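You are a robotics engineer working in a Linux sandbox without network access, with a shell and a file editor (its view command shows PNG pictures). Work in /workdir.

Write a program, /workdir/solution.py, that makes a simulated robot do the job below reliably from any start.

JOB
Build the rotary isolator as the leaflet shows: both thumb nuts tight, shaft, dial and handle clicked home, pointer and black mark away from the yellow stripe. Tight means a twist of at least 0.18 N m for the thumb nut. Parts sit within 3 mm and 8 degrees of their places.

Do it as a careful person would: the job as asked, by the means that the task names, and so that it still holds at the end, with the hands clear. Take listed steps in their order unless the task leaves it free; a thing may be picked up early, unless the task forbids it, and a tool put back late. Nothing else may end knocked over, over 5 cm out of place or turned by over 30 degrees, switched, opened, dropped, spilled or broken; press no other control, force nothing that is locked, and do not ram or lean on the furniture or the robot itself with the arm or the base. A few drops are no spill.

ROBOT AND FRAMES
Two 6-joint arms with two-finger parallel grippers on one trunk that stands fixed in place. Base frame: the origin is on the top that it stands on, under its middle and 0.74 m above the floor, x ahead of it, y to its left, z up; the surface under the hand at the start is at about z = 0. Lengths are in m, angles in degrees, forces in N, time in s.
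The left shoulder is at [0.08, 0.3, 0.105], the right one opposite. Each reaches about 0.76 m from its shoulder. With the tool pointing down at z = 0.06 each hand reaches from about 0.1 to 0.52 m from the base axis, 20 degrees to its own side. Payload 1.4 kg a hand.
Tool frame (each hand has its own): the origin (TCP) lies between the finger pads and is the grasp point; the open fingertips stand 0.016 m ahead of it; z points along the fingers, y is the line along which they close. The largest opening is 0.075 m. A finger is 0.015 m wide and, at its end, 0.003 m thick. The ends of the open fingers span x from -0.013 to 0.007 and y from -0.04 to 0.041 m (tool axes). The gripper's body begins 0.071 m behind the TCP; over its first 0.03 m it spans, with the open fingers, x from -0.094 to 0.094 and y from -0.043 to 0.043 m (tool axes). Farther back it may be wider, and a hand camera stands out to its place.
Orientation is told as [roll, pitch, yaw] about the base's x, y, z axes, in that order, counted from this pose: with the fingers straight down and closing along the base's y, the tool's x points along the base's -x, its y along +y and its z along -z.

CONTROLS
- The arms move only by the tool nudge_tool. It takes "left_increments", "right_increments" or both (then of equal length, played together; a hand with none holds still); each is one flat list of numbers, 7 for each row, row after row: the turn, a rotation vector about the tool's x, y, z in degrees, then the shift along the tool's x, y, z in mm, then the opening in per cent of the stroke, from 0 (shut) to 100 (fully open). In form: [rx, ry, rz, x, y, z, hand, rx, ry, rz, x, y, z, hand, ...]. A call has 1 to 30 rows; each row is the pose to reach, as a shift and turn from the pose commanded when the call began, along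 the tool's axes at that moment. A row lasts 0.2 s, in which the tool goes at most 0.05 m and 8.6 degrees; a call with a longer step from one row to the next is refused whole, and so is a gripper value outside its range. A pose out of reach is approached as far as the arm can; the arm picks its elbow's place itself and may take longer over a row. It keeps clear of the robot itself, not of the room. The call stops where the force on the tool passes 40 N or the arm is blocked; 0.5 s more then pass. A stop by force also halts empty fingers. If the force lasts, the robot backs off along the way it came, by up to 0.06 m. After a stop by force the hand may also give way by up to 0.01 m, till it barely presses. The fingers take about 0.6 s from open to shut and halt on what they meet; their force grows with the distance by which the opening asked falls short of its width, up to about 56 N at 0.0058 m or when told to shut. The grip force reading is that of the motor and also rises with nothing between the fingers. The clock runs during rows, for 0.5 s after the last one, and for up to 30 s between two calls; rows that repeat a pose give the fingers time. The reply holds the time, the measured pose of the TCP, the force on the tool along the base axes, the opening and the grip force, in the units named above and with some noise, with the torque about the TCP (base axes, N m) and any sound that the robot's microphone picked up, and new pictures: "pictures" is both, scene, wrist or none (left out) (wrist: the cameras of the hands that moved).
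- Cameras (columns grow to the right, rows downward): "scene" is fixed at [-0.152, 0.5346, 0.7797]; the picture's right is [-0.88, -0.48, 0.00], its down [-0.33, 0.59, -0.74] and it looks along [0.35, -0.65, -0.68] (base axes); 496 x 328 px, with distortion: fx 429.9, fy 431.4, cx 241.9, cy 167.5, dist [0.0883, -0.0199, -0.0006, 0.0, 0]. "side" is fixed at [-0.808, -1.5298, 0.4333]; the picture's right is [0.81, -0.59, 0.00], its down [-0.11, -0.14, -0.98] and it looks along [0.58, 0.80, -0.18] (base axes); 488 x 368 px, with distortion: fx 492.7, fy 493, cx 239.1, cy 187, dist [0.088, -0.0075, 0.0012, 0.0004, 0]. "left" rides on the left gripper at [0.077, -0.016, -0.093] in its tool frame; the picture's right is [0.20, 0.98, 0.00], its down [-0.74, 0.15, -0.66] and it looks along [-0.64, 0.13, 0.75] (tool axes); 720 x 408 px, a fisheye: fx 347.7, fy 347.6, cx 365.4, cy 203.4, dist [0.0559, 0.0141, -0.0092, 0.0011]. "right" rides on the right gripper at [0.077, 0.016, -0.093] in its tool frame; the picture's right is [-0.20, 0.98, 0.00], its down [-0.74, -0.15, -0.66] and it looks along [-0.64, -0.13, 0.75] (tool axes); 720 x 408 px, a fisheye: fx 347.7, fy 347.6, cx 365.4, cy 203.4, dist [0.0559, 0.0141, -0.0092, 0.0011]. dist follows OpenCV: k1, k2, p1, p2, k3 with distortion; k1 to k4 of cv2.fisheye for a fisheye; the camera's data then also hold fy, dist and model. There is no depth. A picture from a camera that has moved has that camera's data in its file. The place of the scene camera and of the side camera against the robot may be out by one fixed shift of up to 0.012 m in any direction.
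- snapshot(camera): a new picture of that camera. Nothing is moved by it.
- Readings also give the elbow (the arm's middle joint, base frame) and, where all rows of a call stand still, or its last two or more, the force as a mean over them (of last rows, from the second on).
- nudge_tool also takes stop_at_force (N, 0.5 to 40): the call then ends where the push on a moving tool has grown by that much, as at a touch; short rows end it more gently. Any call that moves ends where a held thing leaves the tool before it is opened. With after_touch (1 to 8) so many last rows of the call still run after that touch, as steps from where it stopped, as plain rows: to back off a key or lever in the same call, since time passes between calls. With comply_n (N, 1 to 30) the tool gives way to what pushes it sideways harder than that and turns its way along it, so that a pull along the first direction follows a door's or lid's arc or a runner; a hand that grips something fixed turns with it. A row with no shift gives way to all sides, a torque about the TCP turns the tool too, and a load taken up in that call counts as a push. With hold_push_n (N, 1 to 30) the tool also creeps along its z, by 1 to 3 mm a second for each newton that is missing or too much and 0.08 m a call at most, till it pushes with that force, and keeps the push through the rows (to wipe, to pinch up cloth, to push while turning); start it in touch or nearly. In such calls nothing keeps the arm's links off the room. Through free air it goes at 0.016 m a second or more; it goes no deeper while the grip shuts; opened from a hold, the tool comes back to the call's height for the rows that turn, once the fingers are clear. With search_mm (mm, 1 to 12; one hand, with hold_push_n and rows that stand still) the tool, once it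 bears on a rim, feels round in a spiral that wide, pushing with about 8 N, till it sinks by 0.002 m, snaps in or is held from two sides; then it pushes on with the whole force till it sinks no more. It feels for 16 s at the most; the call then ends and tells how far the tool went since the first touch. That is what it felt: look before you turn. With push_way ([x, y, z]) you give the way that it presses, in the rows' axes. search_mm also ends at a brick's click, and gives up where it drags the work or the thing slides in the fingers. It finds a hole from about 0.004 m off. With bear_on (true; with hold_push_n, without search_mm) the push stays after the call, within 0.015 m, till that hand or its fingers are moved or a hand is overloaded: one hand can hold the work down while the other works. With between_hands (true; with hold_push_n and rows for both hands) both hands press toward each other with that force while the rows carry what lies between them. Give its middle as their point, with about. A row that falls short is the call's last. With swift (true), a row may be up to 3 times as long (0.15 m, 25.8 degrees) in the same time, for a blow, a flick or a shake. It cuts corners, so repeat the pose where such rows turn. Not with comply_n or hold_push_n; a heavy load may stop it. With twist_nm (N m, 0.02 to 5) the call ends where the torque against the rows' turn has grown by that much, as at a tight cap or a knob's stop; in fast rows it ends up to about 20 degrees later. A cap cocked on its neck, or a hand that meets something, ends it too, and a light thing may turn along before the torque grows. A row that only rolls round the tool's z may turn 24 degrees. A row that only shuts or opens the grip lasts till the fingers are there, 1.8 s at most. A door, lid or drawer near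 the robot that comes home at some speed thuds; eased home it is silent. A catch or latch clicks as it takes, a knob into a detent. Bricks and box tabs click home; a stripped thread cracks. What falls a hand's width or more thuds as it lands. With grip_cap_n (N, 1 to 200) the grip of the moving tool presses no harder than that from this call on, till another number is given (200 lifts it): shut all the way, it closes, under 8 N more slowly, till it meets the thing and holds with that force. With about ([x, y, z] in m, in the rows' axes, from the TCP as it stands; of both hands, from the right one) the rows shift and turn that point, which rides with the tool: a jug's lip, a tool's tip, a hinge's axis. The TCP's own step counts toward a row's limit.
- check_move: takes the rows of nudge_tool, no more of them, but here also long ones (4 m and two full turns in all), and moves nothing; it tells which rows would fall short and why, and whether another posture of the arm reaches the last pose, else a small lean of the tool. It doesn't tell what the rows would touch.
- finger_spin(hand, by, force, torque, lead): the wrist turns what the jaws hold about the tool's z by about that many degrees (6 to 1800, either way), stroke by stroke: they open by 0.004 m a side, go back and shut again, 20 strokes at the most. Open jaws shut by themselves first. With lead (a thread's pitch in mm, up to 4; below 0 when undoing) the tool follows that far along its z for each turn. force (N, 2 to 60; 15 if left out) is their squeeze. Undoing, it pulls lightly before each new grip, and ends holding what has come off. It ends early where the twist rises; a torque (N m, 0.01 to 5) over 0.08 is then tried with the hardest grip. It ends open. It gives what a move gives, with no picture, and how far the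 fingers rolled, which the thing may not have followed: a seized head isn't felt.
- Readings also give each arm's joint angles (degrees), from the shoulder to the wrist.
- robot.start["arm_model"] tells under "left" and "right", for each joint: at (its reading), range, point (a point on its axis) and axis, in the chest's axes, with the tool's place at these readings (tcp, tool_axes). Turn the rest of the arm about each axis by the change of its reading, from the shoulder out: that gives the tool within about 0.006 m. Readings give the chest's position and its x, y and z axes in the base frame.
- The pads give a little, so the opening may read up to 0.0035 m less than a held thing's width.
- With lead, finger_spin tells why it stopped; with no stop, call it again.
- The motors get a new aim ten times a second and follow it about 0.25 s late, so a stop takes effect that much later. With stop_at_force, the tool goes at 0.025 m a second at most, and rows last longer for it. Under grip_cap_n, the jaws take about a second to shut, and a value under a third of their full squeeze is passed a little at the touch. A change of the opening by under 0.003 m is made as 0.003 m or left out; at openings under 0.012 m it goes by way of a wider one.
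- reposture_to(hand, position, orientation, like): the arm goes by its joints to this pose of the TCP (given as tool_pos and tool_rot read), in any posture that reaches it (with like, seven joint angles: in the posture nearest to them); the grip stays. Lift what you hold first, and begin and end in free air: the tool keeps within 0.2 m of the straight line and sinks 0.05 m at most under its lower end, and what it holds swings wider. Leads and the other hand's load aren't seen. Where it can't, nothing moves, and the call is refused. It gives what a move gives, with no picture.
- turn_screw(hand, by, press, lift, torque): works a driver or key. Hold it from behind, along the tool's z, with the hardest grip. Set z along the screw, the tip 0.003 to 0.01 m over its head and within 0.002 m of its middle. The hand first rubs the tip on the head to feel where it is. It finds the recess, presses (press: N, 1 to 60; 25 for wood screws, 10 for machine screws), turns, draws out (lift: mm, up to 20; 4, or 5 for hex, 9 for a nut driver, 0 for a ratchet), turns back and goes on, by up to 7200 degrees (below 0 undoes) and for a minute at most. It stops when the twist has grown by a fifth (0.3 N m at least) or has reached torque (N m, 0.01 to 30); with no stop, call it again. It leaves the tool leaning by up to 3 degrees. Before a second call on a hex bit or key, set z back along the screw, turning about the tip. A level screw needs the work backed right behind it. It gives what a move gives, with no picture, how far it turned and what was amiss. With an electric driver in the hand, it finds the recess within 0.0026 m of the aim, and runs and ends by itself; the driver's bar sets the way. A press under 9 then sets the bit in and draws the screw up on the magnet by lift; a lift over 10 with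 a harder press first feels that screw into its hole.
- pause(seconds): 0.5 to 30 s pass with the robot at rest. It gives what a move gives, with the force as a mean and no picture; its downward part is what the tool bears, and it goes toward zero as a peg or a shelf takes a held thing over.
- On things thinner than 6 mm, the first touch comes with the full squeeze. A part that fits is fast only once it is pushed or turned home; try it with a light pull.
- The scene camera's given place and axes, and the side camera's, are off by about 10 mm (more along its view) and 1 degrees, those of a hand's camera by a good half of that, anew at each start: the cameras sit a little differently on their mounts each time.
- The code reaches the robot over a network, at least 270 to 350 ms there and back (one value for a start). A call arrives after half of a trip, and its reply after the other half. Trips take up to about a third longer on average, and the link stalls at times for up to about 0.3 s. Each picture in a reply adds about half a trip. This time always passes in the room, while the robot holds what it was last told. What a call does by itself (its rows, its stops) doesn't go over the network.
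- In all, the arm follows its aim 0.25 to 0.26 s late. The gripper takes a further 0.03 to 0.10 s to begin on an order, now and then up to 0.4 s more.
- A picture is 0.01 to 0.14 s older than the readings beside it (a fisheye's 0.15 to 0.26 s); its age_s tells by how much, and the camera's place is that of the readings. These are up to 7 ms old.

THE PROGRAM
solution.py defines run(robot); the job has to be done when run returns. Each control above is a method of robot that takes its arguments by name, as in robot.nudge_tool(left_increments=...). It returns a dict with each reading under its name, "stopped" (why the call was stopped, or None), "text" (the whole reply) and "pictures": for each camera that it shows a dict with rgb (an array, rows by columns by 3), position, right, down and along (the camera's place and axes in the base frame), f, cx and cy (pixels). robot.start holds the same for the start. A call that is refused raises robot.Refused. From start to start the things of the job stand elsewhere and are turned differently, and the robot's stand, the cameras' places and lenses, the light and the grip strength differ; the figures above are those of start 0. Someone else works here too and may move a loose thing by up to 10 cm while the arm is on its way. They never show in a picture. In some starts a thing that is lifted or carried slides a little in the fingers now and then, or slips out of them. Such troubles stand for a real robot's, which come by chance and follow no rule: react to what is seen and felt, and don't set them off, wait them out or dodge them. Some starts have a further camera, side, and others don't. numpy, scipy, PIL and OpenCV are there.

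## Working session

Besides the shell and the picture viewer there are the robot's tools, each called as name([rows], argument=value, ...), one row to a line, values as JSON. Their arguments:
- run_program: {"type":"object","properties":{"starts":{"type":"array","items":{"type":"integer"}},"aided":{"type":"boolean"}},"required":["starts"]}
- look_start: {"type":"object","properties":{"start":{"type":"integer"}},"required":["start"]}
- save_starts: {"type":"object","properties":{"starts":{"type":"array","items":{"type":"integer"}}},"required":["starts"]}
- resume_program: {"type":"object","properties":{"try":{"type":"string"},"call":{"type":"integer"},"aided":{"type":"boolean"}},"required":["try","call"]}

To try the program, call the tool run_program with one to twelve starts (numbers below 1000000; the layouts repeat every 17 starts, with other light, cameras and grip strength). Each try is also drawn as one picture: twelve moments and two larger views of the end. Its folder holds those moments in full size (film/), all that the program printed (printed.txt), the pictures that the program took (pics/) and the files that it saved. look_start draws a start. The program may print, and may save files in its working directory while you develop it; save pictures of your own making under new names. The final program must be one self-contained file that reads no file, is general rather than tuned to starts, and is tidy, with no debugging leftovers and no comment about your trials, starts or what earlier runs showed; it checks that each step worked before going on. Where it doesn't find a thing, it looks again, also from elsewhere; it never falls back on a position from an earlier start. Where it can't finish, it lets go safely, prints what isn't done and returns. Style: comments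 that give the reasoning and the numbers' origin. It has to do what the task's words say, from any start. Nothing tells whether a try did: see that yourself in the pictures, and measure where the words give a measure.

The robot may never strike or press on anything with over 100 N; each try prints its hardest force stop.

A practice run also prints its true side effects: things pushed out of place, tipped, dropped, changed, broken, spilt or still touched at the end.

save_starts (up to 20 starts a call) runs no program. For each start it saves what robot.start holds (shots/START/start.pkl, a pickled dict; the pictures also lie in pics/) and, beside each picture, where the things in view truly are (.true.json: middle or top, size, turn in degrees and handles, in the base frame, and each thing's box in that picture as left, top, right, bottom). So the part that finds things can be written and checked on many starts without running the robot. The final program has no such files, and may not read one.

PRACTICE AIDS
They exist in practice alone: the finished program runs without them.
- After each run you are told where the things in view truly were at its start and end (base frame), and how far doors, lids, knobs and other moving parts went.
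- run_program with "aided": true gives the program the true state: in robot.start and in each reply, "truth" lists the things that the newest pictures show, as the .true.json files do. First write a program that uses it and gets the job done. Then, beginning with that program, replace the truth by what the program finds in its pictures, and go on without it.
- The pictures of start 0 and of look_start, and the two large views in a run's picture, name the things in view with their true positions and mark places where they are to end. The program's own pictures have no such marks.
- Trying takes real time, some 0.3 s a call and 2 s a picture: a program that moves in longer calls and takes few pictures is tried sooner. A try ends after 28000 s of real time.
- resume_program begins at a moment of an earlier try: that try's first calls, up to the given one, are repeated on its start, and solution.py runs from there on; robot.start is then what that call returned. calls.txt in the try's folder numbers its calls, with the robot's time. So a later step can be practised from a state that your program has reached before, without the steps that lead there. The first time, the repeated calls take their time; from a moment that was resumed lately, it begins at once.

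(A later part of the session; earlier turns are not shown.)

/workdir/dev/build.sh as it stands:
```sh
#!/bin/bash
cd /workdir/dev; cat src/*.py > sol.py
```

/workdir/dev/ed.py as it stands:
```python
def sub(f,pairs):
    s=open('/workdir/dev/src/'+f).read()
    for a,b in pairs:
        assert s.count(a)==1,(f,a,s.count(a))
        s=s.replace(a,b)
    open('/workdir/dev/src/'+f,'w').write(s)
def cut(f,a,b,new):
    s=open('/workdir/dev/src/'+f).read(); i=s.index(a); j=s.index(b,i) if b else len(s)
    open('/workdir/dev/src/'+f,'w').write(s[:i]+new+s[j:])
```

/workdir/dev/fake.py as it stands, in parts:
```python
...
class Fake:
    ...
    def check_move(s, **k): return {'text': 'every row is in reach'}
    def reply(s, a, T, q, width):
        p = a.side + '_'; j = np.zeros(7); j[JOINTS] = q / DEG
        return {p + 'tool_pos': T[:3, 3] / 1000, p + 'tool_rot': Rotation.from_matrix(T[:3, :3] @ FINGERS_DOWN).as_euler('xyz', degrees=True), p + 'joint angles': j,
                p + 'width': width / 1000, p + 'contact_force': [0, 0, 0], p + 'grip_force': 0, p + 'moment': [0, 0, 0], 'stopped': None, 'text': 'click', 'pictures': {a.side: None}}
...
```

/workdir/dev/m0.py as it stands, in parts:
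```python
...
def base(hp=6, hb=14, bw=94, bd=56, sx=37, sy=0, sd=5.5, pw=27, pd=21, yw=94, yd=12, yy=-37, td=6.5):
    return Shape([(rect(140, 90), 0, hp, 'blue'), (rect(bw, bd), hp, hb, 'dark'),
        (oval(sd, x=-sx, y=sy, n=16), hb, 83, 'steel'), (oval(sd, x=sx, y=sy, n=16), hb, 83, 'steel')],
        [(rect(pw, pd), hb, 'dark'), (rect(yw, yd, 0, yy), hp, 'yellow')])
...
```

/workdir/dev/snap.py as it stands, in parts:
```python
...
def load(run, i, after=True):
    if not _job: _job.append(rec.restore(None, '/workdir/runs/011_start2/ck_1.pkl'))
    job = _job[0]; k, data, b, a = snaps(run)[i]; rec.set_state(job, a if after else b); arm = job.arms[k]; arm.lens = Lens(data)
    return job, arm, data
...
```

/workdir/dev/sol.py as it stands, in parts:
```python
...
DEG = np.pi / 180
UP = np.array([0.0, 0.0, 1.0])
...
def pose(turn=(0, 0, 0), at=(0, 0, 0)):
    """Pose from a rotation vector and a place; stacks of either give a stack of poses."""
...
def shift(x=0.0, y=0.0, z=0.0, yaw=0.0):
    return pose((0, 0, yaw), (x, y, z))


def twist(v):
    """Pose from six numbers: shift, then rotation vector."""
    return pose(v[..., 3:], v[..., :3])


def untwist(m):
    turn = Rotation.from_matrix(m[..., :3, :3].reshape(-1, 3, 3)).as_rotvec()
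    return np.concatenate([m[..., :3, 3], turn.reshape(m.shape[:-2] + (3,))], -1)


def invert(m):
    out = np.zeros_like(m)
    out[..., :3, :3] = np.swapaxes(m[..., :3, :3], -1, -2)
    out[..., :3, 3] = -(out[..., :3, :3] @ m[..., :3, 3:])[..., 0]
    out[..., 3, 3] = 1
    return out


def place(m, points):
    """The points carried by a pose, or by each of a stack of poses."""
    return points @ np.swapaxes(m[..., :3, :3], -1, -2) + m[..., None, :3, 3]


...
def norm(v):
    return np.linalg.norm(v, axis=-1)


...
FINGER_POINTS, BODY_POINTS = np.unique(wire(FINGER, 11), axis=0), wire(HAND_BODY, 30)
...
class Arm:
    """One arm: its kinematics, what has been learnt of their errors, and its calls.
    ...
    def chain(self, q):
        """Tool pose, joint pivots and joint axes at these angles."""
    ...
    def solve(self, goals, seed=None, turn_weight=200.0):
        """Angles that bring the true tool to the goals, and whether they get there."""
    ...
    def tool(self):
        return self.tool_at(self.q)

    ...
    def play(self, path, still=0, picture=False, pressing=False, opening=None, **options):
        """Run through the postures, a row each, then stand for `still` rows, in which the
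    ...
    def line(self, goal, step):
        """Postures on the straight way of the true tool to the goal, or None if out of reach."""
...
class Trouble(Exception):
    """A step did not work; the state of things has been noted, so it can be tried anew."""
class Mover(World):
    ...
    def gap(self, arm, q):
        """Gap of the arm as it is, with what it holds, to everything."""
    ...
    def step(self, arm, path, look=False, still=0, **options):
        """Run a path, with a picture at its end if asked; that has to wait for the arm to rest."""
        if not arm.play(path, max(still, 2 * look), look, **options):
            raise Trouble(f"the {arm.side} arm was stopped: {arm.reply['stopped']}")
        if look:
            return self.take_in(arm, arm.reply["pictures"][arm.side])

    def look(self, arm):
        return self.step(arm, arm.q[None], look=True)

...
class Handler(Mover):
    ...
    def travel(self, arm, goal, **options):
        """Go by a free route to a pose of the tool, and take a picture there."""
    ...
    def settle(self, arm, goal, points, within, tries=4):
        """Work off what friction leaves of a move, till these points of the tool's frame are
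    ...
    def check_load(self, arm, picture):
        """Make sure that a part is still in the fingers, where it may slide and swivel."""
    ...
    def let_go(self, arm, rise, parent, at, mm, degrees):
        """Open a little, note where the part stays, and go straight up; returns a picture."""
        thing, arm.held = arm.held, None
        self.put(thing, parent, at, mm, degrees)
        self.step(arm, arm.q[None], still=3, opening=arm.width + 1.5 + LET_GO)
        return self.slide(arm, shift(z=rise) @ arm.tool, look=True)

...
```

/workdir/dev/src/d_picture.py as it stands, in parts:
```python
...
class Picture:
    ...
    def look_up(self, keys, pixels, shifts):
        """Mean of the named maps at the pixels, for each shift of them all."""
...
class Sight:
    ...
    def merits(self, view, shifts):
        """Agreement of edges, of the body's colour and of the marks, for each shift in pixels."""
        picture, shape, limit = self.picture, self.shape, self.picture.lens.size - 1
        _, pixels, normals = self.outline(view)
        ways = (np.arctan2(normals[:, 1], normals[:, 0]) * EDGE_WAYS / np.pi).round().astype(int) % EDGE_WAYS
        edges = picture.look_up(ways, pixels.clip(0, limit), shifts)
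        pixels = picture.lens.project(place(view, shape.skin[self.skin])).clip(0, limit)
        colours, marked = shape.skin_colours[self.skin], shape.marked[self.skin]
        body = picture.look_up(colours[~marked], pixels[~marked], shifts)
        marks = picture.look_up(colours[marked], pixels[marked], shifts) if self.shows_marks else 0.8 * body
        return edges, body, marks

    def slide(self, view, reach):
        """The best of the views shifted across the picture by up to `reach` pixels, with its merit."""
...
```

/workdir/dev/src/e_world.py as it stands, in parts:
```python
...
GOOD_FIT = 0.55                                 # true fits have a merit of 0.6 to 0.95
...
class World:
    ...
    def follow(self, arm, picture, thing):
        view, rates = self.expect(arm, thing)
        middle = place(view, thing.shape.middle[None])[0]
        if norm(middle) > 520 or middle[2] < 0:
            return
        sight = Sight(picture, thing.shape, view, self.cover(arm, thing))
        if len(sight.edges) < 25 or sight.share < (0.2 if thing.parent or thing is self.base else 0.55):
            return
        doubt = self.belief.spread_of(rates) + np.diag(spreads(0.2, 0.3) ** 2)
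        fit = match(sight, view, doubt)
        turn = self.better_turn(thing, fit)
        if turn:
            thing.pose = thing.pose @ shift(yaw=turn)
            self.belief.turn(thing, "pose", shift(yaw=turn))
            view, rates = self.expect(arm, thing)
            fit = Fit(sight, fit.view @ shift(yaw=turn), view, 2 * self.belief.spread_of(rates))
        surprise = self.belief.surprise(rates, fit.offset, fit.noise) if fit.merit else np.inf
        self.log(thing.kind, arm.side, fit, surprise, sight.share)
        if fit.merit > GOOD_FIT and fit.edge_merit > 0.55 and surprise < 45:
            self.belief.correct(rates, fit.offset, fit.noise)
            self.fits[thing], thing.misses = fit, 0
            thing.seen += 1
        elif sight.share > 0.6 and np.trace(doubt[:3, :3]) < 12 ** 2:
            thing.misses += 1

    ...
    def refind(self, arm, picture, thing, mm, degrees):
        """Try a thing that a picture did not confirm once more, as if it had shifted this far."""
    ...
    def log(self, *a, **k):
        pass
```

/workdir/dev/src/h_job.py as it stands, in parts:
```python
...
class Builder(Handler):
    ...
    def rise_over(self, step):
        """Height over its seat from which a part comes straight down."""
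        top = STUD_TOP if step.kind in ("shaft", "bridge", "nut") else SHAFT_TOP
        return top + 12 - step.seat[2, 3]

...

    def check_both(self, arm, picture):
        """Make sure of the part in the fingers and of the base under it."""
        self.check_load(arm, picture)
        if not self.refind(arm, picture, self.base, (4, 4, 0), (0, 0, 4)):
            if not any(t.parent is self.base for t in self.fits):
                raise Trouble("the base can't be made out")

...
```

View /workdir/v/a.png

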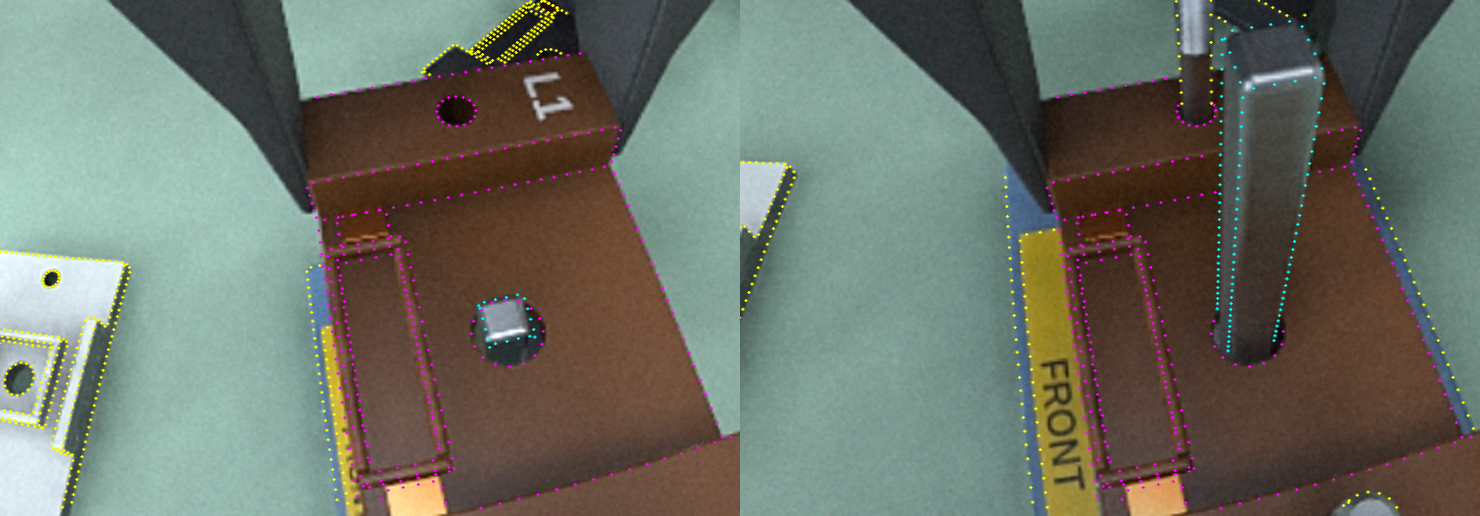

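```bash
cd /workdir/dev; python - <<'E'
from ed import *
sub('d_picture.py',[("""        body = picture.look_up(colours[~marked], pixels[~marked], shifts)
""","""        body = picture.look_up(colours[~marked], pixels[~marked], shifts) if (~marked).sum() > 3 else edges + 0.1
""")])
sub('e_world.py',[("if fit.merit > GOOD_FIT and fit.edge_merit > 0.55 and surprise < 45:",
 "# Parts in the fingers or on the base lie in shadow, where their edges are fainter.\n        if fit.merit > GOOD_FIT and fit.edge_merit > (0.45 if thing.parent else 0.55) and surprise < 45:")])
cut('h_job.py','    def check_both(self',None,'''    def over(self, arm, seat, height):
        """Pose of the tool with its part this high over the seat."""
        return self.base.world @ shift(z=height) @ seat @ invert(arm.held.pose)

    def offset(self, thing, seat):
        """How far a part is from its seat, as a twist."""
        return untwist(invert(self.base.world @ seat) @ thing.world)

    def sees_base(self, arm, picture):
        return any(t.parent is self.base for t in self.fits) or self.refind(arm, picture, self.base, (4, 4, 0), (0, 0, 4))

    def bring_over(self, arm, step, seat):
        """Carry the part over its seat, making sure of it and of the base.  A wide part hides
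        the base, so that is first looked at from beside, best on the camera's side of the hand."""
        rise, side = self.rise_over(step), np.sign(arm.mount[1, 3])
        for aside in (-55, 80, -90) if arm.held.shape.radius > 35 else (0, -45, 45):
            goal = self.over(arm, seat, rise) @ shift(y=aside * side)
            q, reached = arm.solve(goal)
            if reached and self.gap(arm, q[None])[0] > 3:
                picture = self.travel(arm, goal)
                self.check_load(arm, picture)
                if self.sees_base(arm, picture):
                    return
        raise Trouble("the base can't be made out")

    def close_in(self, arm, seat, height):
        """Come down to this height over the seat and look.  The last corrections are made on the
        way down, so that the joints that carry the descent keep to one side of their friction."""
        thing = arm.held
        foot = place(thing.pose, thing.shape.corners[thing.shape.corners[:, 2] == 0])
        self.slide(arm, self.over(arm, seat, height + 7), step=8.0, still=1)
        self.settle(arm, self.over(arm, seat, height + 5), foot, 1.0, tries=1)
        self.check_load(arm, self.look(arm))
        for above in (3.5, 2, 1, 0.3, 0):
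            if self.settle(arm, self.over(arm, seat, height + above), foot, 0.5, tries=1) < 0.6 and above < 3:
                break

    def sink(self, arm, depth, step):
        """Go straight down from here; tells whether the arm followed to within 1.5 mm."""
        goal = shift(z=-depth) @ arm.tool
        path = arm.line(goal, step)
        if path is None:
            raise Trouble(f"the {arm.side} arm is at the end of its reach")
        arm.play(path, still=1, pressing=True, stop_at_force=14)
        self.log("sink", None, None, depth, arm.tool[:3, 3] - goal[:3, 3], arm.force, str(arm.reply["stopped"]))
        return arm.tool[2, 3] - goal[2, 3] < 1.5

    def feel_in(self, arm, force=4.0, reach=3.0):
        """Let the robot feel round for the way in; it then pushes on as far as the part goes."""
        lower = arm.chain(arm.solve(shift(z=-10) @ arm.tool, arm.q)[0])[0]
        way = (invert(arm.read) @ lower)[:3, 3]
        arm.play(arm.q[None], still=1, hold_push_n=force, search_mm=reach, push_way=(way / norm(way)).round(4).tolist())
        self.log("feel", None, None, arm.force, arm.reply["text"].split("chest axes")[1][60:])

    def lower(self, arm, step, seat):
        """Thread the part over or into what it meets, down to its seat."""
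        thing = arm.held

        def height():
            self.log("at", None, None, self.offset(thing, seat) * [1, 1, 1, 57.3, 57.3, 57.3])
            return self.offset(thing, seat)[2]

        for entry in step.entries:
            if height() > entry + 1:
                self.close_in(arm, seat, entry + 1.5)
                self.sink(arm, height() - max(entry - 3.5, -1), 1.3)
            if height() > entry - 1.7:
                self.feel_in(arm)
                self.check_load(arm, self.look(arm))
            if height() > entry - 1.7:
                raise Trouble(f"the {step.kind} does not go on")
        if height() > 7:
            self.sink(arm, height() - 4, 3.0)
        self.sink(arm, height() + 1.5, 1.3)
        height()

    def press_home(self, arm):
        """Press harder and harder till the part snaps in; the arm gives about 1 mm for 3 N."""
        start = arm.tool
        for depth in (3, 5, 7, 9, 11):
            ran = arm.play(arm.solve(shift(z=-depth) @ start, arm.q)[0][None], still=1, pressing=True)
            self.log("press", None, None, depth, arm.tool[:3, 3] - start[:3, 3], arm.force, arm.reply["text"].split("chest axes")[1][60:])
            snapped = "snap" in arm.reply["text"]
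            if snapped or not ran or arm.force[2] > 32:
                break
        arm.play(arm.q[None], still=1)
        return snapped

    def fit(self, arm, step, seat):
        thing = arm.held
        self.bring_over(arm, step, seat)
        self.lower(arm, step, seat)
        if step.kind in ("shaft", "dial", "handle"):
            self.press_home(arm)
        clear = self.over(arm, seat, self.rise_over(step))
        self.let_go(arm, 22, self.base, seat, (0.6, 0.6, 1.0), (1, 1, 2))
        self.slide(arm, clear, step=12.0, look=True)
        self.log("fitted", None, None, thing in self.fits, self.offset(thing, seat) * [1, 1, 1, 57.3, 57.3, 57.3])
''')
E
bash build.sh; echo '{"ck":"011_start2/ck_1h.pkl","until":4}' > cfg.json
cat > lg.sh <<'E'
#!/bin/bash
# the dev log without the lines about things lying about
grep -vE '^  [a-z ]+ [rl] m=' /workdir/runs/$1/dev.txt | grep -v '^PIC' | cut -c1-${2:-170}
E
chmod +x lg.sh
```

```text
(no output)
```

resume_program(try="011_start2", call=70)

```text
start 2: the program ran to its end; ended at 319 s after 293 calls; force stops 0; side effects: none; picture: runs/016_start2/film.png
truly, at the start (base frame, m): contact deck middle [0.221, 0.074, 0.008], turned 133.0 degrees; contact bridge middle [0.216, -0.414, 0.005], turned 161.0 degrees; switch cam middle [0.405, -0.19, 0.006], turned -103.0 degrees; contact deck middle [0.358, -0.005, 0.008], turned -144.0 degrees; contact bridge middle [0.296, -0.477, 0.005], turned -156.0 degrees; switch cam middle [0.106, -0.2, 0.006], turned -140.0 degrees; contact deck middle [0.185, 0.213, 0.008], turned 38.0 degrees; contact bridge middle [0.253, -0.573, 0.005], turned -95.0 degrees; switch cam middle [0.145, -0.35, 0.006], turned -179.0 degrees; end plate middle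 [0.148, -0.105, 0.007], turned -103.0 degrees; square shaft middle [0.222, -0.043, 0.047], turned -123.0 degrees; thumb nut middle [0.164, -0.564, 0.007], turned 39.0 degrees; thumb nut middle [0.412, -0.257, 0.007], turned 59.0 degrees; dial plate middle [0.291, -0.317, 0.012], turned -157.0 degrees; switch handle middle [0.405, -0.447, 0.015], turned 124.0 degrees; isolator base middle [0.295, -0.15, 0.042], turned -90.0 degrees
truly, at the end (base frame, m): contact deck middle [0.296, -0.151, 0.024], turned -90.0 degrees; contact bridge middle [0.216, -0.414, 0.005], turned 161.0 degrees; switch cam middle [0.405, -0.19, 0.006], turned -103.0 degrees; contact deck middle [0.358, -0.005, 0.008], turned -144.0 degrees; contact bridge middle [0.296, -0.477, 0.005], turned -156.0 degrees; switch cam middle [0.106, -0.2, 0.006], turned -140.0 degrees; contact deck middle [0.185, 0.213, 0.008], turned 38.0 degrees; contact bridge middle [0.253, -0.573, 0.005], turned -95.0 degrees; switch cam middle [0.145, -0.35, 0.006], turned -179.0 degrees; end plate middle [0.148, -0.105, 0.007], turned -103.0 degrees; square shaft middle [0.295, -0.15, 0.057], turned -90.0 degrees; thumb nut middle [0.164, -0.564, 0.007], turned 39.0 degrees; thumb nut middle [0.412, -0.257, 0.007], turned 59.0 degrees; dial plate middle [0.291, -0.317, 0.012], turned -157.0 degrees; switch handle middle [0.405, -0.447, 0.015], turned 124.0 degrees; isolator base middle [0.295, -0.15, 0.042], turned -90.0 degrees
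ck 1h 70; ck 2 93; TROUBLE the right arm finds no free way
TROUBLE the right arm finds no free way
TROUBLE the right arm finds no free way
```

```bash
cd /workdir/dev; ./lg.sh 016_start2
```

```text
STEP 1 brown deck
CHECKPOINT 1h 70
held  [  35.87    0.14   20.12 -179.75    0.11    0.13]
at  [  0.57 -79.26 102.    -0.24  -0.17   1.19]
settle  2.99 [ 2.09  0.2  -2.13  0.22 -0.54  1.07]
settle  1.82 [-1.08 -1.2  -0.59 -0.03 -0.33 -0.09]
held  [  35.86    0.14   20.13 -179.74    0.13    0.1 ]
settle  2.69 [-1.63 -1.65 -2.15  0.17 -0.4   0.17]
settle  0.88 [-0.17  0.56  1.14 -0.3   0.02 -0.07]
settle  0.72 [-0.17  0.57 -0.36 -0.3   0.02 -0.07]
settle  0.46 [-0.34  0.15  0.35 -0.1   0.02 -0.09]
at  [-0.34 -0.13 92.66 -0.1  -0.02  0.09]
sink  6.66 [-0.38  0.96  1.16] [1.8 1.6 0.4] None
at  [-1.36 -0.33 87.1  -0.11  0.08  0.29]
at  [-1.36 -0.33 87.1  -0.11  0.08  0.29]
at  [-1.36 -0.33 87.1  -0.11  0.08  0.29]
settle  1.44 [-0.83 -0.52 -2.37 -0.01 -0.08 -0.1 ]
settle  0.94 [-0.29  0.75  0.56 -0.11  0.02 -0.18]
held  [  35.85    0.12   20.15 -179.76    0.19    0.03]
settle  1.61 [-0.12  1.4  -0.78 -0.26  0.01 -0.37]
settle  1.37 [ 1.03  0.48  1.85 -0.16 -0.1  -0.09]
settle  1.18 [ 1.03  0.48  0.35 -0.16 -0.1  -0.09]
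settle  1.88 [-1.58 -0.01 -1.94  0.02  0.   -0.19]
settle  2.08 [-1.58 -0.01 -2.94  0.02  0.   -0.19]
settle  1.04 [ 0.44 -0.84 -0.84  0.03 -0.11  0.1 ]
settle  1.16 [ 0.44 -0.83 -1.54  0.03 -0.11  0.1 ]
settle  0.78 [ 0.6  -0.19  0.17  0.32  0.19  0.1 ]
settle  0.78 [ 0.6  -0.19 -0.13  0.32  0.19  0.1 ]
settle  0.79 [ 0.58  0.02 -0.53  0.22  0.19  0.1 ]
at  [ 0.65 -0.   71.15  0.22 -0.19 -0.1 ]
sink  5.65 [-0.81 -0.98  3.37] [ 1.5  2.2 10. ] None
at  [ 1.57 -0.88 68.87  0.22 -0.19 -0.1 ]
feel  [0.  0.3 0.9] 
held  [  35.84    0.11   20.16 -179.75    0.16   -0.04]
at  [ 1.65  0.2   7.38  0.07 -2.58 -0.15]
at  [ 1.65  0.2   7.38  0.07 -2.58 -0.15]
at  [ 1.65  0.2   7.38  0.07 -2.58 -0.15]
sink  3.38 [ 0.86 -0.71  0.11] [-0.4  1.3  1.5] None
at  [ 2.4   0.88  4.1   0.06 -2.58 -0.35]
sink  5.6 [0.16 0.59 5.28] [-0.8  1.   4.4] stopped in row 6 (right hand): the force on the tool changed by as much as was asked; the commanded pose now lies on the row's
at  [ 1.82  1.15  3.78  0.25 -2.57 -0.34]
fitted  True [ 0.86  0.35  0.92  0.43 -0.02 -0.24]
CHECKPOINT 2 93
STEP 2 cam
fetch  cam (0.0, 90, 0) 2.54
check  right hand would fall short: row 24, 25, 26 (row 24: the arm would meet the robot's body; short by 0.01 m and 8.0 degrees; no clear posture reaches the last pose f
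check  right hand would fall short: row 25, 26 (row 25: the arm would meet the robot's body; short by 0.004 m and 2.0 degrees; no clear posture reaches the last pose from
check  right hand would fall short: row 25, 26, 27 (row 25: the arm would meet the robot's body; short by 0.03 m and 4.0 degrees; no clear posture reaches the last pose f
check  right hand would fall short: row 25, 26, 27 (row 25: the arm would meet the robot's body; short by 0.01 m and 9.0 degrees; no clear posture reaches the last pose f
check  right hand would fall short: row 26, 27 (row 26: the arm would meet the robot's body; short by 0.013 m and 8.0 degrees; no clear posture reaches the last pose from
check  right hand would fall short: row 27, 28 (row 27: the arm would meet the robot's body; short by 0.003 m and 1.0 degrees; no clear posture reaches the last pose from
check  right hand would fall short: row 15 (row 15: the arm would meet the robot's body; short by 0.041 m and 10.0 degrees; no clear posture reaches the last pose from he
check  right hand would fall short: row 26, 27, 28 (row 26: the arm would meet the robot's body; short by 0.03 m and 3.0 degrees; no clear posture reaches the last pose f
check  right hand would fall short: row 26, 27, 28 (row 26: the arm would meet the robot's body; short by 0.011 m and 7.0 degrees; no clear posture reaches the last pose 
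check  right hand would fall short: row 28, 29 (row 28: the arm would meet the robot's body; short by 0.015 m and 7.0 degrees; no clear posture reaches the last pose from
check  right hand would fall short: row 15 (row 15: the arm would meet the robot's body; short by 0.019 m and 8.0 degrees; no clear posture reaches the last pose from her
check  right hand would fall short: row 15 (row 15: the arm would meet the robot's body; short by 0.043 m and 13.0 degrees; no clear posture reaches the last pose from he
check  right hand would fall short: row 27, 28, 29 (row 27: the arm would meet the robot's body; short by 0.031 m and 3.0 degrees; no clear posture reaches the last pose 
check  right hand would fall short: row 14, 15 (row 14: the arm would meet the robot's body; short by 0.012 m and 7.0 degrees; no clear posture reaches the last pose from
check  right hand would fall short: row 16 (row 16: the arm would meet the robot's body; short by 0.035 m and 7.0 degrees; no clear posture reaches the last pose from her
check  right hand would fall short: row 16 (row 16: the arm would meet the robot's body; short by 0.041 m and 10.0 degrees; no clear posture reaches the last pose from he
check  right hand would fall short: row 15, 16 (row 15: the arm would meet the robot's body; short by 0.018 m and 4.0 degrees; no clear posture reaches the last pose from
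check  right hand would fall short: row 15, 16 (row 15: the arm would meet the robot's body; short by 0.011 m and 6.0 degrees; no clear posture reaches the last pose from
check  right hand would fall short: row 17 (row 17: the arm would meet the robot's body; short by 0.041 m and 10.0 degrees; no clear posture reaches the last pose from he
check  right hand would fall short: row 16, 17 (row 16: the arm would meet the robot's body; short by 0.016 m and 3.0 degrees; no clear posture reaches the last pose from
check  right hand would fall short: row 18 (row 18: the arm would meet the robot's body; short by 0.04 m and 10.0 degrees; no clear posture reaches the last pose from her
check  right hand would fall short: row 25, 26, 27 (row 25: the arm would meet the robot's body; short by 0.004 m and 3.0 degrees; no clear posture reaches the last pose 
check  right hand would fall short: row 25, 26, 27 (row 25: the arm would meet the robot's body; short by 0.003 m and 2.0 degrees; no clear posture reaches the last pose 
check  right hand would fall short: row 26, 27, 28 (row 26: the arm would meet the robot's body; short by 0.006 m and 3.0 degrees; no clear posture reaches the last pose 
check  right hand would fall short: row 28, 29 (row 28: the arm would meet the robot's body; short by 0.023 m and 6.0 degrees; no clear posture reaches the last pose from
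check  right hand would fall short: row 15 (row 15: the arm would meet the robot's body; short by 0.043 m and 6.0 degrees; no clear posture reaches the last pose from her
check  right hand would fall short: row 27, 28 (row 27: the arm would meet the robot's body; short by 0.012 m and 7.0 degrees; no clear posture reaches the last pose from
check  right hand would fall short: row 21, 22, 23, 24, 25, 26, 27, 28 (row 21: the arm would meet the robot's body; short by 0.017 m and 8.0 degrees; no clear posture re
check  right hand would fall short: row 14, 15 (row 14: the arm would meet the robot's body; short by 0.018 m and 8.0 degrees; no clear posture reaches the last pose from
check  right hand would fall short: row 26, 27 (row 26: the arm would meet the robot's body; short by 0.012 m and 5.0 degrees; no clear posture reaches the last pose from
check  right hand would fall short: row 15 (row 15: the arm would meet the robot's body; short by 0.032 m and 5.0 degrees; no clear posture reaches the last pose from her
check  right hand would fall short: row 14, 15 (row 14: the arm would meet the robot's body; short by 0.026 m and 9.0 degrees; no clear posture reaches the last pose from
check  right hand would fall short: row 14, 15 (row 14: the arm would meet the robot's body; short by 0.015 m and 5.0 degrees; no clear posture reaches the last pose from
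check  right hand would fall short: row 15, 16 (row 15: the arm would meet the robot's body; short by 0.005 m and 3.0 degrees; no clear posture reaches the last pose from
check  right hand would fall short: row 14, 15 (row 14: the arm would meet the robot's body; short by 0.004 m and 2.0 degrees; no clear posture reaches the last pose from
check  right hand would fall short: row 15, 16 (row 15: the arm would meet the robot's body; short by 0.007 m and 3.0 degrees; no clear posture reaches the last pose from
check  right hand would fall short: row 16 (row 16: the arm would meet the robot's body; short by 0.042 m and 7.0 degrees; no clear posture reaches the last pose from her
check  right hand would fall short: row 16 (row 16: the arm would meet the robot's body; short by 0.041 m and 6.0 degrees; no clear posture reaches the last pose from her
check  right hand would fall short: row 16 (row 16: the arm would meet the robot's body; short by 0.033 m and 7.0 degrees; no clear posture reaches the last pose from her
check  right hand would fall short: row 12, 13, 14, 15, 16 (row 12: the arm would meet the robot's body; short by 0.004 m and 2.0 degrees; no clear posture reaches the la
check  right hand would fall short: row 16, 17 (row 16: the arm would meet the robot's body; short by 0.02 m and 10.0 degrees; no clear posture reaches the last pose from
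check  right hand would fall short: row 16 (row 16: the arm would meet the robot's body; short by 0.03 m and 6.0 degrees; no clear posture reaches the last pose from here
check  right hand would fall short: row 17 (row 17: the arm would meet the robot's body; short by 0.031 m and 5.0 degrees; no clear posture reaches the last pose from her
check  right hand would fall short: row 16, 17 (row 16: the arm would meet the robot's body; short by 0.017 m and 7.0 degrees; no clear posture reaches the last pose from
check  right hand would fall short: row 15, 16 (row 15: the arm would meet the robot's body; short by 0.025 m and 9.0 degrees; no clear posture reaches the last pose from
check  right hand would fall short: row 16, 17 (row 16: the arm would meet the robot's body; short by 0.016 m and 5.0 degrees; no clear posture reaches the last pose from
check  right hand would fall short: row 27, 28, 29 (row 27: the arm would meet the robot's body; short by 0.03 m and 3.0 degrees; no clear posture reaches the last pose f
check  right hand would fall short: row 27, 28, 29 (row 27: the arm would meet the robot's body; short by 0.03 m and 3.0 degrees; no clear posture reaches the last pose f
check  right hand would fall short: row 26, 27, 28, 29 (row 26: the arm would meet the robot's body; short by 0.004 m and 4.0 degrees; no clear posture reaches the last p
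check  right hand would fall short: row 14, 15 (row 14: the arm would meet the robot's body; short by 0.022 m and 6.0 degrees; no clear posture reaches the last pose from
check  right hand would fall short: row 14, 15 (row 14: the arm would meet the robot's body; short by 0.021 m and 6.0 degrees; no clear posture reaches the last pose from
check  right hand would fall short: row 14, 15 (row 14: the arm would meet the robot's body; short by 0.014 m and 2.0 degrees; no clear posture reaches the last pose from
check  right hand would fall short: row 15, 16 (row 15: the arm would meet the robot's body; short by 0.016 m and 3.0 degrees; no clear posture reaches the last pose from
check  right hand would fall short: row 14, 15 (row 14: the arm would meet the robot's body; short by 0.012 m and 3.0 degrees; no clear posture reaches the last pose from
check  right hand would fall short: row 14, 15 (row 14: the arm would meet the robot's body; short by 0.013 m and 3.0 degrees; no clear posture reaches the last pose from
check  right hand would fall short: row 22, 23, 24, 25, 26, 27, 28, 29 (row 22: the arm would meet the robot's body; short by 0.005 m and 3.0 degrees; no clear posture re
check  right hand would fall short: row 15, 16 (row 15: the arm would meet the robot's body; short by 0.029 m and 8.0 degrees; no clear posture reaches the last pose from
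check  right hand would fall short: row 15, 16 (row 15: the arm would meet the robot's body; short by 0.019 m and 5.0 degrees; no clear posture reaches the last pose from
check  right hand would fall short: row 27, 28, 29 (row 27: the arm would meet the robot's body; short by 0.03 m and 3.0 degrees; no clear posture reaches the last pose f
check  right hand would fall short: row 15, 16 (row 15: the arm would meet the robot's body; short by 0.01 m and 2.0 degrees; no clear posture reaches the last pose from 
check  right hand would fall short: row 15, 16 (row 15: the arm would meet the robot's body; short by 0.015 m and 4.0 degrees; no clear posture reaches the last pose from
check  right hand would fall short: row 15, 16 (row 15: the arm would meet the robot's body; short by 0.035 m and 9.0 degrees; no clear posture reaches the last pose from
check  right hand would fall short: row 15, 16 (row 15: the arm would meet the robot's body; short by 0.026 m and 6.0 degrees; no clear posture reaches the last pose from
check  right hand would fall short: row 16, 17 (row 16: the arm would meet the robot's body; short by 0.021 m and 5.0 degrees; no clear posture reaches the last pose from
check  right hand would fall short: row 15, 16 (row 15: the arm would meet the robot's body; short by 0.019 m and 5.0 degrees; no clear posture reaches the last pose from
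check  right hand would fall short: row 16, 17 (row 16: the arm would meet the robot's body; short by 0.027 m and 7.0 degrees; no clear posture reaches the last pose from
check  right hand would fall short: row 17, 18 (row 17: the arm would meet the robot's body; short by 0.023 m and 6.0 degrees; no clear posture reaches the last pose from
check  right hand would fall short: row 16, 17 (row 16: the arm would meet the robot's body; short by 0.023 m and 6.0 degrees; no clear posture reaches the last pose from
check  right hand would fall short: row 15, 16 (row 15: the arm would meet the robot's body; short by 0.012 m and 2.0 degrees; no clear posture reaches the last pose from
check  right hand would fall short: row 16, 17 (row 16: the arm would meet the robot's body; short by 0.015 m and 3.0 degrees; no clear posture reaches the last pose from
check  right hand would fall short: row 17, 18 (row 17: the arm would meet the robot's body; short by 0.014 m and 3.0 degrees; no clear posture reaches the last pose from
check  right hand would fall short: row 16, 17 (row 16: the arm would meet the robot's body; short by 0.015 m and 3.0 degrees; no clear posture reaches the last pose from
check  right hand would fall short: row 13, 14, 15, 16 (row 13: the arm would meet the robot's body; short by 0.025 m and 13.0 degrees; no clear posture reaches the last 
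check  right hand would fall short: row 17, 18 (row 17: the arm would meet the robot's body; short by 0.028 m and 7.0 degrees; no clear posture reaches the last pose from
check  right hand would fall short: row 17, 18 (row 17: the arm would meet the robot's body; short by 0.019 m and 5.0 degrees; no clear posture reaches the last pose from
check  right hand would fall short: row 16, 17 (row 16: the arm would meet the robot's body; short by 0.012 m and 3.0 degrees; no clear posture reaches the last pose from
< truncated lines 123-236 >
...obot's body; short by 0.01 m and 9.0 degrees; no clear posture reaches the last pose f
check  right hand would fall short: row 26, 27 (row 26: the arm would meet the robot's body; short by 0.013 m and 8.0 degrees; no clear posture reaches the last pose from
check  right hand would fall short: row 27, 28 (row 27: the arm would meet the robot's body; short by 0.003 m and 1.0 degrees; no clear posture reaches the last pose from
check  right hand would fall short: row 15 (row 15: the arm would meet the robot's body; short by 0.041 m and 10.0 degrees; no clear posture reaches the last pose from he
check  right hand would fall short: row 26, 27, 28 (row 26: the arm would meet the robot's body; short by 0.03 m and 3.0 degrees; no clear posture reaches the last pose f
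check  right hand would fall short: row 26, 27, 28 (row 26: the arm would meet the robot's body; short by 0.011 m and 7.0 degrees; no clear posture reaches the last pose 
check  right hand would fall short: row 28, 29 (row 28: the arm would meet the robot's body; short by 0.015 m and 7.0 degrees; no clear posture reaches the last pose from
check  right hand would fall short: row 15 (row 15: the arm would meet the robot's body; short by 0.019 m and 8.0 degrees; no clear posture reaches the last pose from her
check  right hand would fall short: row 15 (row 15: the arm would meet the robot's body; short by 0.043 m and 13.0 degrees; no clear posture reaches the last pose from he
check  right hand would fall short: row 27, 28, 29 (row 27: the arm would meet the robot's body; short by 0.031 m and 3.0 degrees; no clear posture reaches the last pose 
check  right hand would fall short: row 14, 15 (row 14: the arm would meet the robot's body; short by 0.012 m and 7.0 degrees; no clear posture reaches the last pose from
check  right hand would fall short: row 16 (row 16: the arm would meet the robot's body; short by 0.035 m and 7.0 degrees; no clear posture reaches the last pose from her
check  right hand would fall short: row 16 (row 16: the arm would meet the robot's body; short by 0.041 m and 10.0 degrees; no clear posture reaches the last pose from he
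check  right hand would fall short: row 15, 16 (row 15: the arm would meet the robot's body; short by 0.018 m and 4.0 degrees; no clear posture reaches the last pose from
check  right hand would fall short: row 15, 16 (row 15: the arm would meet the robot's body; short by 0.011 m and 6.0 degrees; no clear posture reaches the last pose from
check  right hand would fall short: row 17 (row 17: the arm would meet the robot's body; short by 0.041 m and 10.0 degrees; no clear posture reaches the last pose from he
check  right hand would fall short: row 16, 17 (row 16: the arm would meet the robot's body; short by 0.016 m and 3.0 degrees; no clear posture reaches the last pose from
check  right hand would fall short: row 18 (row 18: the arm would meet the robot's body; short by 0.04 m and 10.0 degrees; no clear posture reaches the last pose from her
check  right hand would fall short: row 25, 26, 27 (row 25: the arm would meet the robot's body; short by 0.004 m and 3.0 degrees; no clear posture reaches the last pose 
check  right hand would fall short: row 25, 26, 27 (row 25: the arm would meet the robot's body; short by 0.003 m and 2.0 degrees; no clear posture reaches the last pose 
check  right hand would fall short: row 26, 27, 28 (row 26: the arm would meet the robot's body; short by 0.006 m and 3.0 degrees; no clear posture reaches the last pose 
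check  right hand would fall short: row 28, 29 (row 28: the arm would meet the robot's body; short by 0.023 m and 6.0 degrees; no clear posture reaches the last pose from
check  right hand would fall short: row 15 (row 15: the arm would meet the robot's body; short by 0.043 m and 6.0 degrees; no clear posture reaches the last pose from her
check  right hand would fall short: row 27, 28 (row 27: the arm would meet the robot's body; short by 0.012 m and 7.0 degrees; no clear posture reaches the last pose from
check  right hand would fall short: row 21, 22, 23, 24, 25, 26, 27, 28 (row 21: the arm would meet the robot's body; short by 0.017 m and 8.0 degrees; no clear posture re
check  right hand would fall short: row 14, 15 (row 14: the arm would meet the robot's body; short by 0.018 m and 8.0 degrees; no clear posture reaches the last pose from
check  right hand would fall short: row 26, 27 (row 26: the arm would meet the robot's body; short by 0.012 m and 5.0 degrees; no clear posture reaches the last pose from
check  right hand would fall short: row 15 (row 15: the arm would meet the robot's body; short by 0.032 m and 5.0 degrees; no clear posture reaches the last pose from her
check  right hand would fall short: row 14, 15 (row 14: the arm would meet the robot's body; short by 0.026 m and 9.0 degrees; no clear posture reaches the last pose from
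check  right hand would fall short: row 14, 15 (row 14: the arm would meet the robot's body; short by 0.015 m and 5.0 degrees; no clear posture reaches the last pose from
check  right hand would fall short: row 15, 16 (row 15: the arm would meet the robot's body; short by 0.005 m and 3.0 degrees; no clear posture reaches the last pose from
check  right hand would fall short: row 14, 15 (row 14: the arm would meet the robot's body; short by 0.004 m and 2.0 degrees; no clear posture reaches the last pose from
check  right hand would fall short: row 15, 16 (row 15: the arm would meet the robot's body; short by 0.007 m and 3.0 degrees; no clear posture reaches the last pose from
check  right hand would fall short: row 16 (row 16: the arm would meet the robot's body; short by 0.042 m and 7.0 degrees; no clear posture reaches the last pose from her
check  right hand would fall short: row 16 (row 16: the arm would meet the robot's body; short by 0.041 m and 6.0 degrees; no clear posture reaches the last pose from her
check  right hand would fall short: row 16 (row 16: the arm would meet the robot's body; short by 0.033 m and 7.0 degrees; no clear posture reaches the last pose from her
check  right hand would fall short: row 12, 13, 14, 15, 16 (row 12: the arm would meet the robot's body; short by 0.004 m and 2.0 degrees; no clear posture reaches the la
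check  right hand would fall short: row 16, 17 (row 16: the arm would meet the robot's body; short by 0.02 m and 10.0 degrees; no clear posture reaches the last pose from
check  right hand would fall short: row 16 (row 16: the arm would meet the robot's body; short by 0.03 m and 6.0 degrees; no clear posture reaches the last pose from here
check  right hand would fall short: row 17 (row 17: the arm would meet the robot's body; short by 0.031 m and 5.0 degrees; no clear posture reaches the last pose from her
check  right hand would fall short: row 16, 17 (row 16: the arm would meet the robot's body; short by 0.017 m and 7.0 degrees; no clear posture reaches the last pose from
check  right hand would fall short: row 15, 16 (row 15: the arm would meet the robot's body; short by 0.025 m and 9.0 degrees; no clear posture reaches the last pose from
check  right hand would fall short: row 16, 17 (row 16: the arm would meet the robot's body; short by 0.016 m and 5.0 degrees; no clear posture reaches the last pose from
check  right hand would fall short: row 27, 28, 29 (row 27: the arm would meet the robot's body; short by 0.03 m and 3.0 degrees; no clear posture reaches the last pose f
check  right hand would fall short: row 27, 28, 29 (row 27: the arm would meet the robot's body; short by 0.03 m and 3.0 degrees; no clear posture reaches the last pose f
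check  right hand would fall short: row 26, 27, 28, 29 (row 26: the arm would meet the robot's body; short by 0.004 m and 4.0 degrees; no clear posture reaches the last p
check  right hand would fall short: row 14, 15 (row 14: the arm would meet the robot's body; short by 0.022 m and 6.0 degrees; no clear posture reaches the last pose from
check  right hand would fall short: row 14, 15 (row 14: the arm would meet the robot's body; short by 0.021 m and 6.0 degrees; no clear posture reaches the last pose from
check  right hand would fall short: row 14, 15 (row 14: the arm would meet the robot's body; short by 0.014 m and 2.0 degrees; no clear posture reaches the last pose from
check  right hand would fall short: row 15, 16 (row 15: the arm would meet the robot's body; short by 0.016 m and 3.0 degrees; no clear posture reaches the last pose from
check  right hand would fall short: row 14, 15 (row 14: the arm would meet the robot's body; short by 0.012 m and 3.0 degrees; no clear posture reaches the last pose from
check  right hand would fall short: row 14, 15 (row 14: the arm would meet the robot's body; short by 0.013 m and 3.0 degrees; no clear posture reaches the last pose from
check  right hand would fall short: row 22, 23, 24, 25, 26, 27, 28, 29 (row 22: the arm would meet the robot's body; short by 0.005 m and 3.0 degrees; no clear posture re
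check  right hand would fall short: row 15, 16 (row 15: the arm would meet the robot's body; short by 0.029 m and 8.0 degrees; no clear posture reaches the last pose from
check  right hand would fall short: row 15, 16 (row 15: the arm would meet the robot's body; short by 0.019 m and 5.0 degrees; no clear posture reaches the last pose from
check  right hand would fall short: row 27, 28, 29 (row 27: the arm would meet the robot's body; short by 0.03 m and 3.0 degrees; no clear posture reaches the last pose f
check  right hand would fall short: row 15, 16 (row 15: the arm would meet the robot's body; short by 0.01 m and 2.0 degrees; no clear posture reaches the last pose from 
check  right hand would fall short: row 15, 16 (row 15: the arm would meet the robot's body; short by 0.015 m and 4.0 degrees; no clear posture reaches the last pose from
check  right hand would fall short: row 15, 16 (row 15: the arm would meet the robot's body; short by 0.035 m and 9.0 degrees; no clear posture reaches the last pose from
check  right hand would fall short: row 15, 16 (row 15: the arm would meet the robot's body; short by 0.026 m and 6.0 degrees; no clear posture reaches the last pose from
check  right hand would fall short: row 16, 17 (row 16: the arm would meet the robot's body; short by 0.021 m and 5.0 degrees; no clear posture reaches the last pose from
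check  right hand would fall short: row 15, 16 (row 15: the arm would meet the robot's body; short by 0.019 m and 5.0 degrees; no clear posture reaches the last pose from
check  right hand would fall short: row 16, 17 (row 16: the arm would meet the robot's body; short by 0.027 m and 7.0 degrees; no clear posture reaches the last pose from
check  right hand would fall short: row 17, 18 (row 17: the arm would meet the robot's body; short by 0.023 m and 6.0 degrees; no clear posture reaches the last pose from
check  right hand would fall short: row 16, 17 (row 16: the arm would meet the robot's body; short by 0.023 m and 6.0 degrees; no clear posture reaches the last pose from
check  right hand would fall short: row 15, 16 (row 15: the arm would meet the robot's body; short by 0.012 m and 2.0 degrees; no clear posture reaches the last pose from
check  right hand would fall short: row 16, 17 (row 16: the arm would meet the robot's body; short by 0.015 m and 3.0 degrees; no clear posture reaches the last pose from
check  right hand would fall short: row 17, 18 (row 17: the arm would meet the robot's body; short by 0.014 m and 3.0 degrees; no clear posture reaches the last pose from
check  right hand would fall short: row 16, 17 (row 16: the arm would meet the robot's body; short by 0.015 m and 3.0 degrees; no clear posture reaches the last pose from
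check  right hand would fall short: row 13, 14, 15, 16 (row 13: the arm would meet the robot's body; short by 0.025 m and 13.0 degrees; no clear posture reaches the last 
check  right hand would fall short: row 17, 18 (row 17: the arm would meet the robot's body; short by 0.028 m and 7.0 degrees; no clear posture reaches the last pose from
check  right hand would fall short: row 17, 18 (row 17: the arm would meet the robot's body; short by 0.019 m and 5.0 degrees; no clear posture reaches the last pose from
check  right hand would fall short: row 16, 17 (row 16: the arm would meet the robot's body; short by 0.012 m and 3.0 degrees; no clear posture reaches the last pose from
check  right hand would fall short: row 17, 18 (row 17: the arm would meet the robot's body; short by 0.008 m and 1.0 degrees; no clear posture reaches the last pose from
check  right hand would fall short: row 17, 18 (row 17: the arm would meet the robot's body; short by 0.014 m and 3.0 degrees; no clear posture reaches the last pose from
check  right hand would fall short: row 17, 18 (row 17: the arm would meet the robot's body; short by 0.021 m and 6.0 degrees; no clear posture reaches the last pose from
check  right hand would fall short: row 16, 17 (row 16: the arm would meet the robot's body; short by 0.033 m and 9.0 degrees; no clear posture reaches the last pose from
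check  right hand would fall short: row 16, 17 (row 16: the arm would meet the robot's body; short by 0.024 m and 6.0 degrees; no clear posture reaches the last pose from
check  right hand would fall short: row 24, 25 (row 24: the arm would meet the robot's body; short by 0.008 m and 5.0 degrees; no clear posture reaches the last pose from
check  right hand would fall short: row 24, 25 (row 24: the arm would meet the robot's body; short by 0.009 m and 4.0 degrees; no clear posture reaches the last pose from
check  right hand would fall short: row 25, 26 (row 25: the arm would meet the robot's body; short by 0.01 m and 5.0 degrees; no clear posture reaches the last pose from 
check  right hand would fall short: row 27, 28 (row 27: the arm would meet the robot's body; short by 0.004 m and 1.0 degrees; no clear posture reaches the last pose from
check  right hand would fall short: row 27, 28 (row 27: the arm would meet the robot's body; short by 0.008 m and 2.0 degrees; no clear posture reaches the last pose from
check  right hand would fall short: row 19, 20, 21, 22, 23, 24, 25, 26 (row 19: the arm would meet the robot's body; short by 0.009 m and 4.0 degrees; no clear posture re
check  right hand would fall short: row 29 (row 29: the arm would meet the robot's body; short by 0.027 m and 4.0 degrees; no clear posture reaches the last pose from her
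check  right hand would fall short: row 26, 27, 28 (row 26: the arm would meet the robot's body; short by 0.012 m and 3.0 degrees; no clear posture reaches the last pose 
check  right hand would fall short: row 27, 28 (row 27: the arm would meet the robot's body; short by 0.024 m and 7.0 degrees; no clear posture reaches the last pose from
TROUBLE the right arm finds no free way
```

```bash
cd /workdir; cat > dev/lg.sh <<'E'
#!/bin/bash
# the dev log without the lines about things lying about
grep -vE "^  [a-z ]+ [rl] m=|^PIC|^check|^settle|${2:-^zzz}" /workdir/runs/$1/dev.txt | uniq | cut -c1-150 | tail -${3:-90}
E
cat > solution.py <<'E'
import sys; sys.path.insert(0, '/workdir/dev')
import rec, pickle
from sol import *
def run(robot):
    a = Arm(robot, 'right'); rng = np.random.default_rng(0); out = []
    N = 20000
    r = rng.uniform(60, 330, N); b = rng.uniform(-100, 125, N) * DEG
    at = np.c_[80 + r * np.cos(b), -300 + r * np.sin(b), np.where(rng.random(N) < .6, rng.uniform(15, 60, N), rng.uniform(60, 170, N))]
    T = pose(np.outer(rng.uniform(-np.pi, np.pi, N), UP), at) @ pose((np.pi, 0, 0)) @ pose(np.c_[rng.normal(0, 4, N), -rng.uniform(-12, 32, N), np.zeros(N)] * DEG)
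    q, ok = a.solve(T); T, q = T[ok], q[ok]
    hand = place(T, BODY_POINTS); near = np.minimum(norm(hand[..., :2] - a.shoulder[:2]).min(1), norm(hand[..., :2]).min(1)) < 135
    for t, qq in list(zip(T[near], q[near]))[:700]:
        far = qq.copy(); far[1:5] = a.home[1:5]; far[0] = np.clip(far[0], -80 * DEG, 50 * DEG)
        path = np.vstack([np.linspace(a.q, far, 4)[1:], np.linspace(far, qq, 5)[1:]])
        rows = a.rows(a.chain(path)[0])
        try: text = robot.check_move(right_increments=rows.round(3).ravel().tolist())['text']
        except robot.Refused as e: text = 'REFUSED ' + str(e)
        out.append((qq, text))
    pickle.dump(out, open('sc.pkl', 'wb'))
E
```

```text
(no output)
```

run_program(starts=[2])

```text
start 2: the program ran to its end; ended at 198 s after 700 calls; force stops 0; side effects: none; picture: runs/017_start2/film.png
truly, at the start (base frame, m): contact deck middle [0.221, 0.074, 0.008], turned 133.0 degrees; contact bridge middle [0.216, -0.414, 0.005], turned 161.0 degrees; switch cam middle [0.405, -0.19, 0.006], turned -103.0 degrees; contact deck middle [0.358, -0.005, 0.008], turned -144.0 degrees; contact bridge middle [0.296, -0.477, 0.005], turned -156.0 degrees; switch cam middle [0.106, -0.2, 0.006], turned -140.0 degrees; contact deck middle [0.185, 0.213, 0.008], turned 38.0 degrees; contact bridge middle [0.253, -0.573, 0.005], turned -95.0 degrees; switch cam middle [0.145, -0.35, 0.006], turned -179.0 degrees; end plate middle [0.148, -0.105, 0.007], turned -103.0 degrees; square shaft middle [0.222, -0.043, 0.047], turned -123.0 degrees; thumb nut middle [0.164, -0.564, 0.007], turned 39.0 degrees; thumb nut middle [0.412, -0.257, 0.007], turned 59.0 degrees; dial plate middle [0.291, -0.317, 0.012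], turned -157.0 degrees; switch handle middle [0.405, -0.447, 0.015], turned 124.0 degrees; isolator base middle [0.295, -0.15, 0.042], turned -90.0 degrees
truly, at the end (base frame, m): contact deck middle [0.221, 0.074, 0.008], turned 133.0 degrees; contact bridge middle [0.216, -0.414, 0.005], turned 161.0 degrees; switch cam middle [0.405, -0.19, 0.006], turned -103.0 degrees; contact deck middle [0.358, -0.005, 0.008], turned -144.0 degrees; contact bridge middle [0.296, -0.477, 0.005], turned -156.0 degrees; switch cam middle [0.106, -0.2, 0.006], turned -140.0 degrees; contact deck middle [0.185, 0.213, 0.008], turned 38.0 degrees; contact bridge middle [0.253, -0.573, 0.005], turned -95.0 degrees; switch cam middle [0.145, -0.35, 0.006], turned -179.0 degrees; end plate middle [0.148, -0.105, 0.007], turned -103.0 degrees; square shaft middle [0.222, -0.043, 0.047], turned -123.0 degrees; thumb nut middle [0.164, -0.564, 0.007], turned 39.0 degrees; thumb nut middle [0.412, -0.257, 0.007], turned 59.0 degrees; dial plate middle [0.291, -0.317, 0.012], turned -157.0 degrees; switch handle middle [0.405, -0.447, 0.015], turned 124.0 degrees; isolator base middle [0.295, -0.15, 0.042], turned -90.0 degrees
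```

```bash
cd /workdir; python - <<'E'
import pickle,re,collections
out=pickle.load(open('runs/017_start2/sc.pkl','rb'))
c=collections.Counter(re.sub(r'(#(, )?)+','#',re.sub(r'-?[\d.]+','#',t)) for q,t in out)
for k,v in c.most_common(12): print(v,k[:420])
E
```

```text
392 every row is in reach
146 right hand would fall short: row # (row #: the arm would meet the robot's body; short by # m and # degrees; no clear posture reaches the last pose from here)
125 right hand would fall short: row # (row #: the arm would meet the robot's body; short by # m and # degrees; no clear posture reaches the last pose from here; it does with the tool turned by [#] degrees about the base axes)
18 right hand would fall short: row # (row #: the arm would meet the robot's body; short by # m and # degrees; another posture of the arm reaches the last pose)
9 right hand would fall short: row # (row #: joint # at its end (# is at the shoulder); short by # m and # degrees; another posture of the arm reaches the last pose)
8 right hand would fall short: row # (row #: joint # at its end (# is at the shoulder); short by # m and # degrees; no clear posture reaches the last pose from here)
2 right hand would fall short: row # (row #: joint # at its end (# is at the shoulder); short by # m and # degrees; no clear posture reaches the last pose from here; it does with the tool turned by [#] degrees about the base axes)
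```

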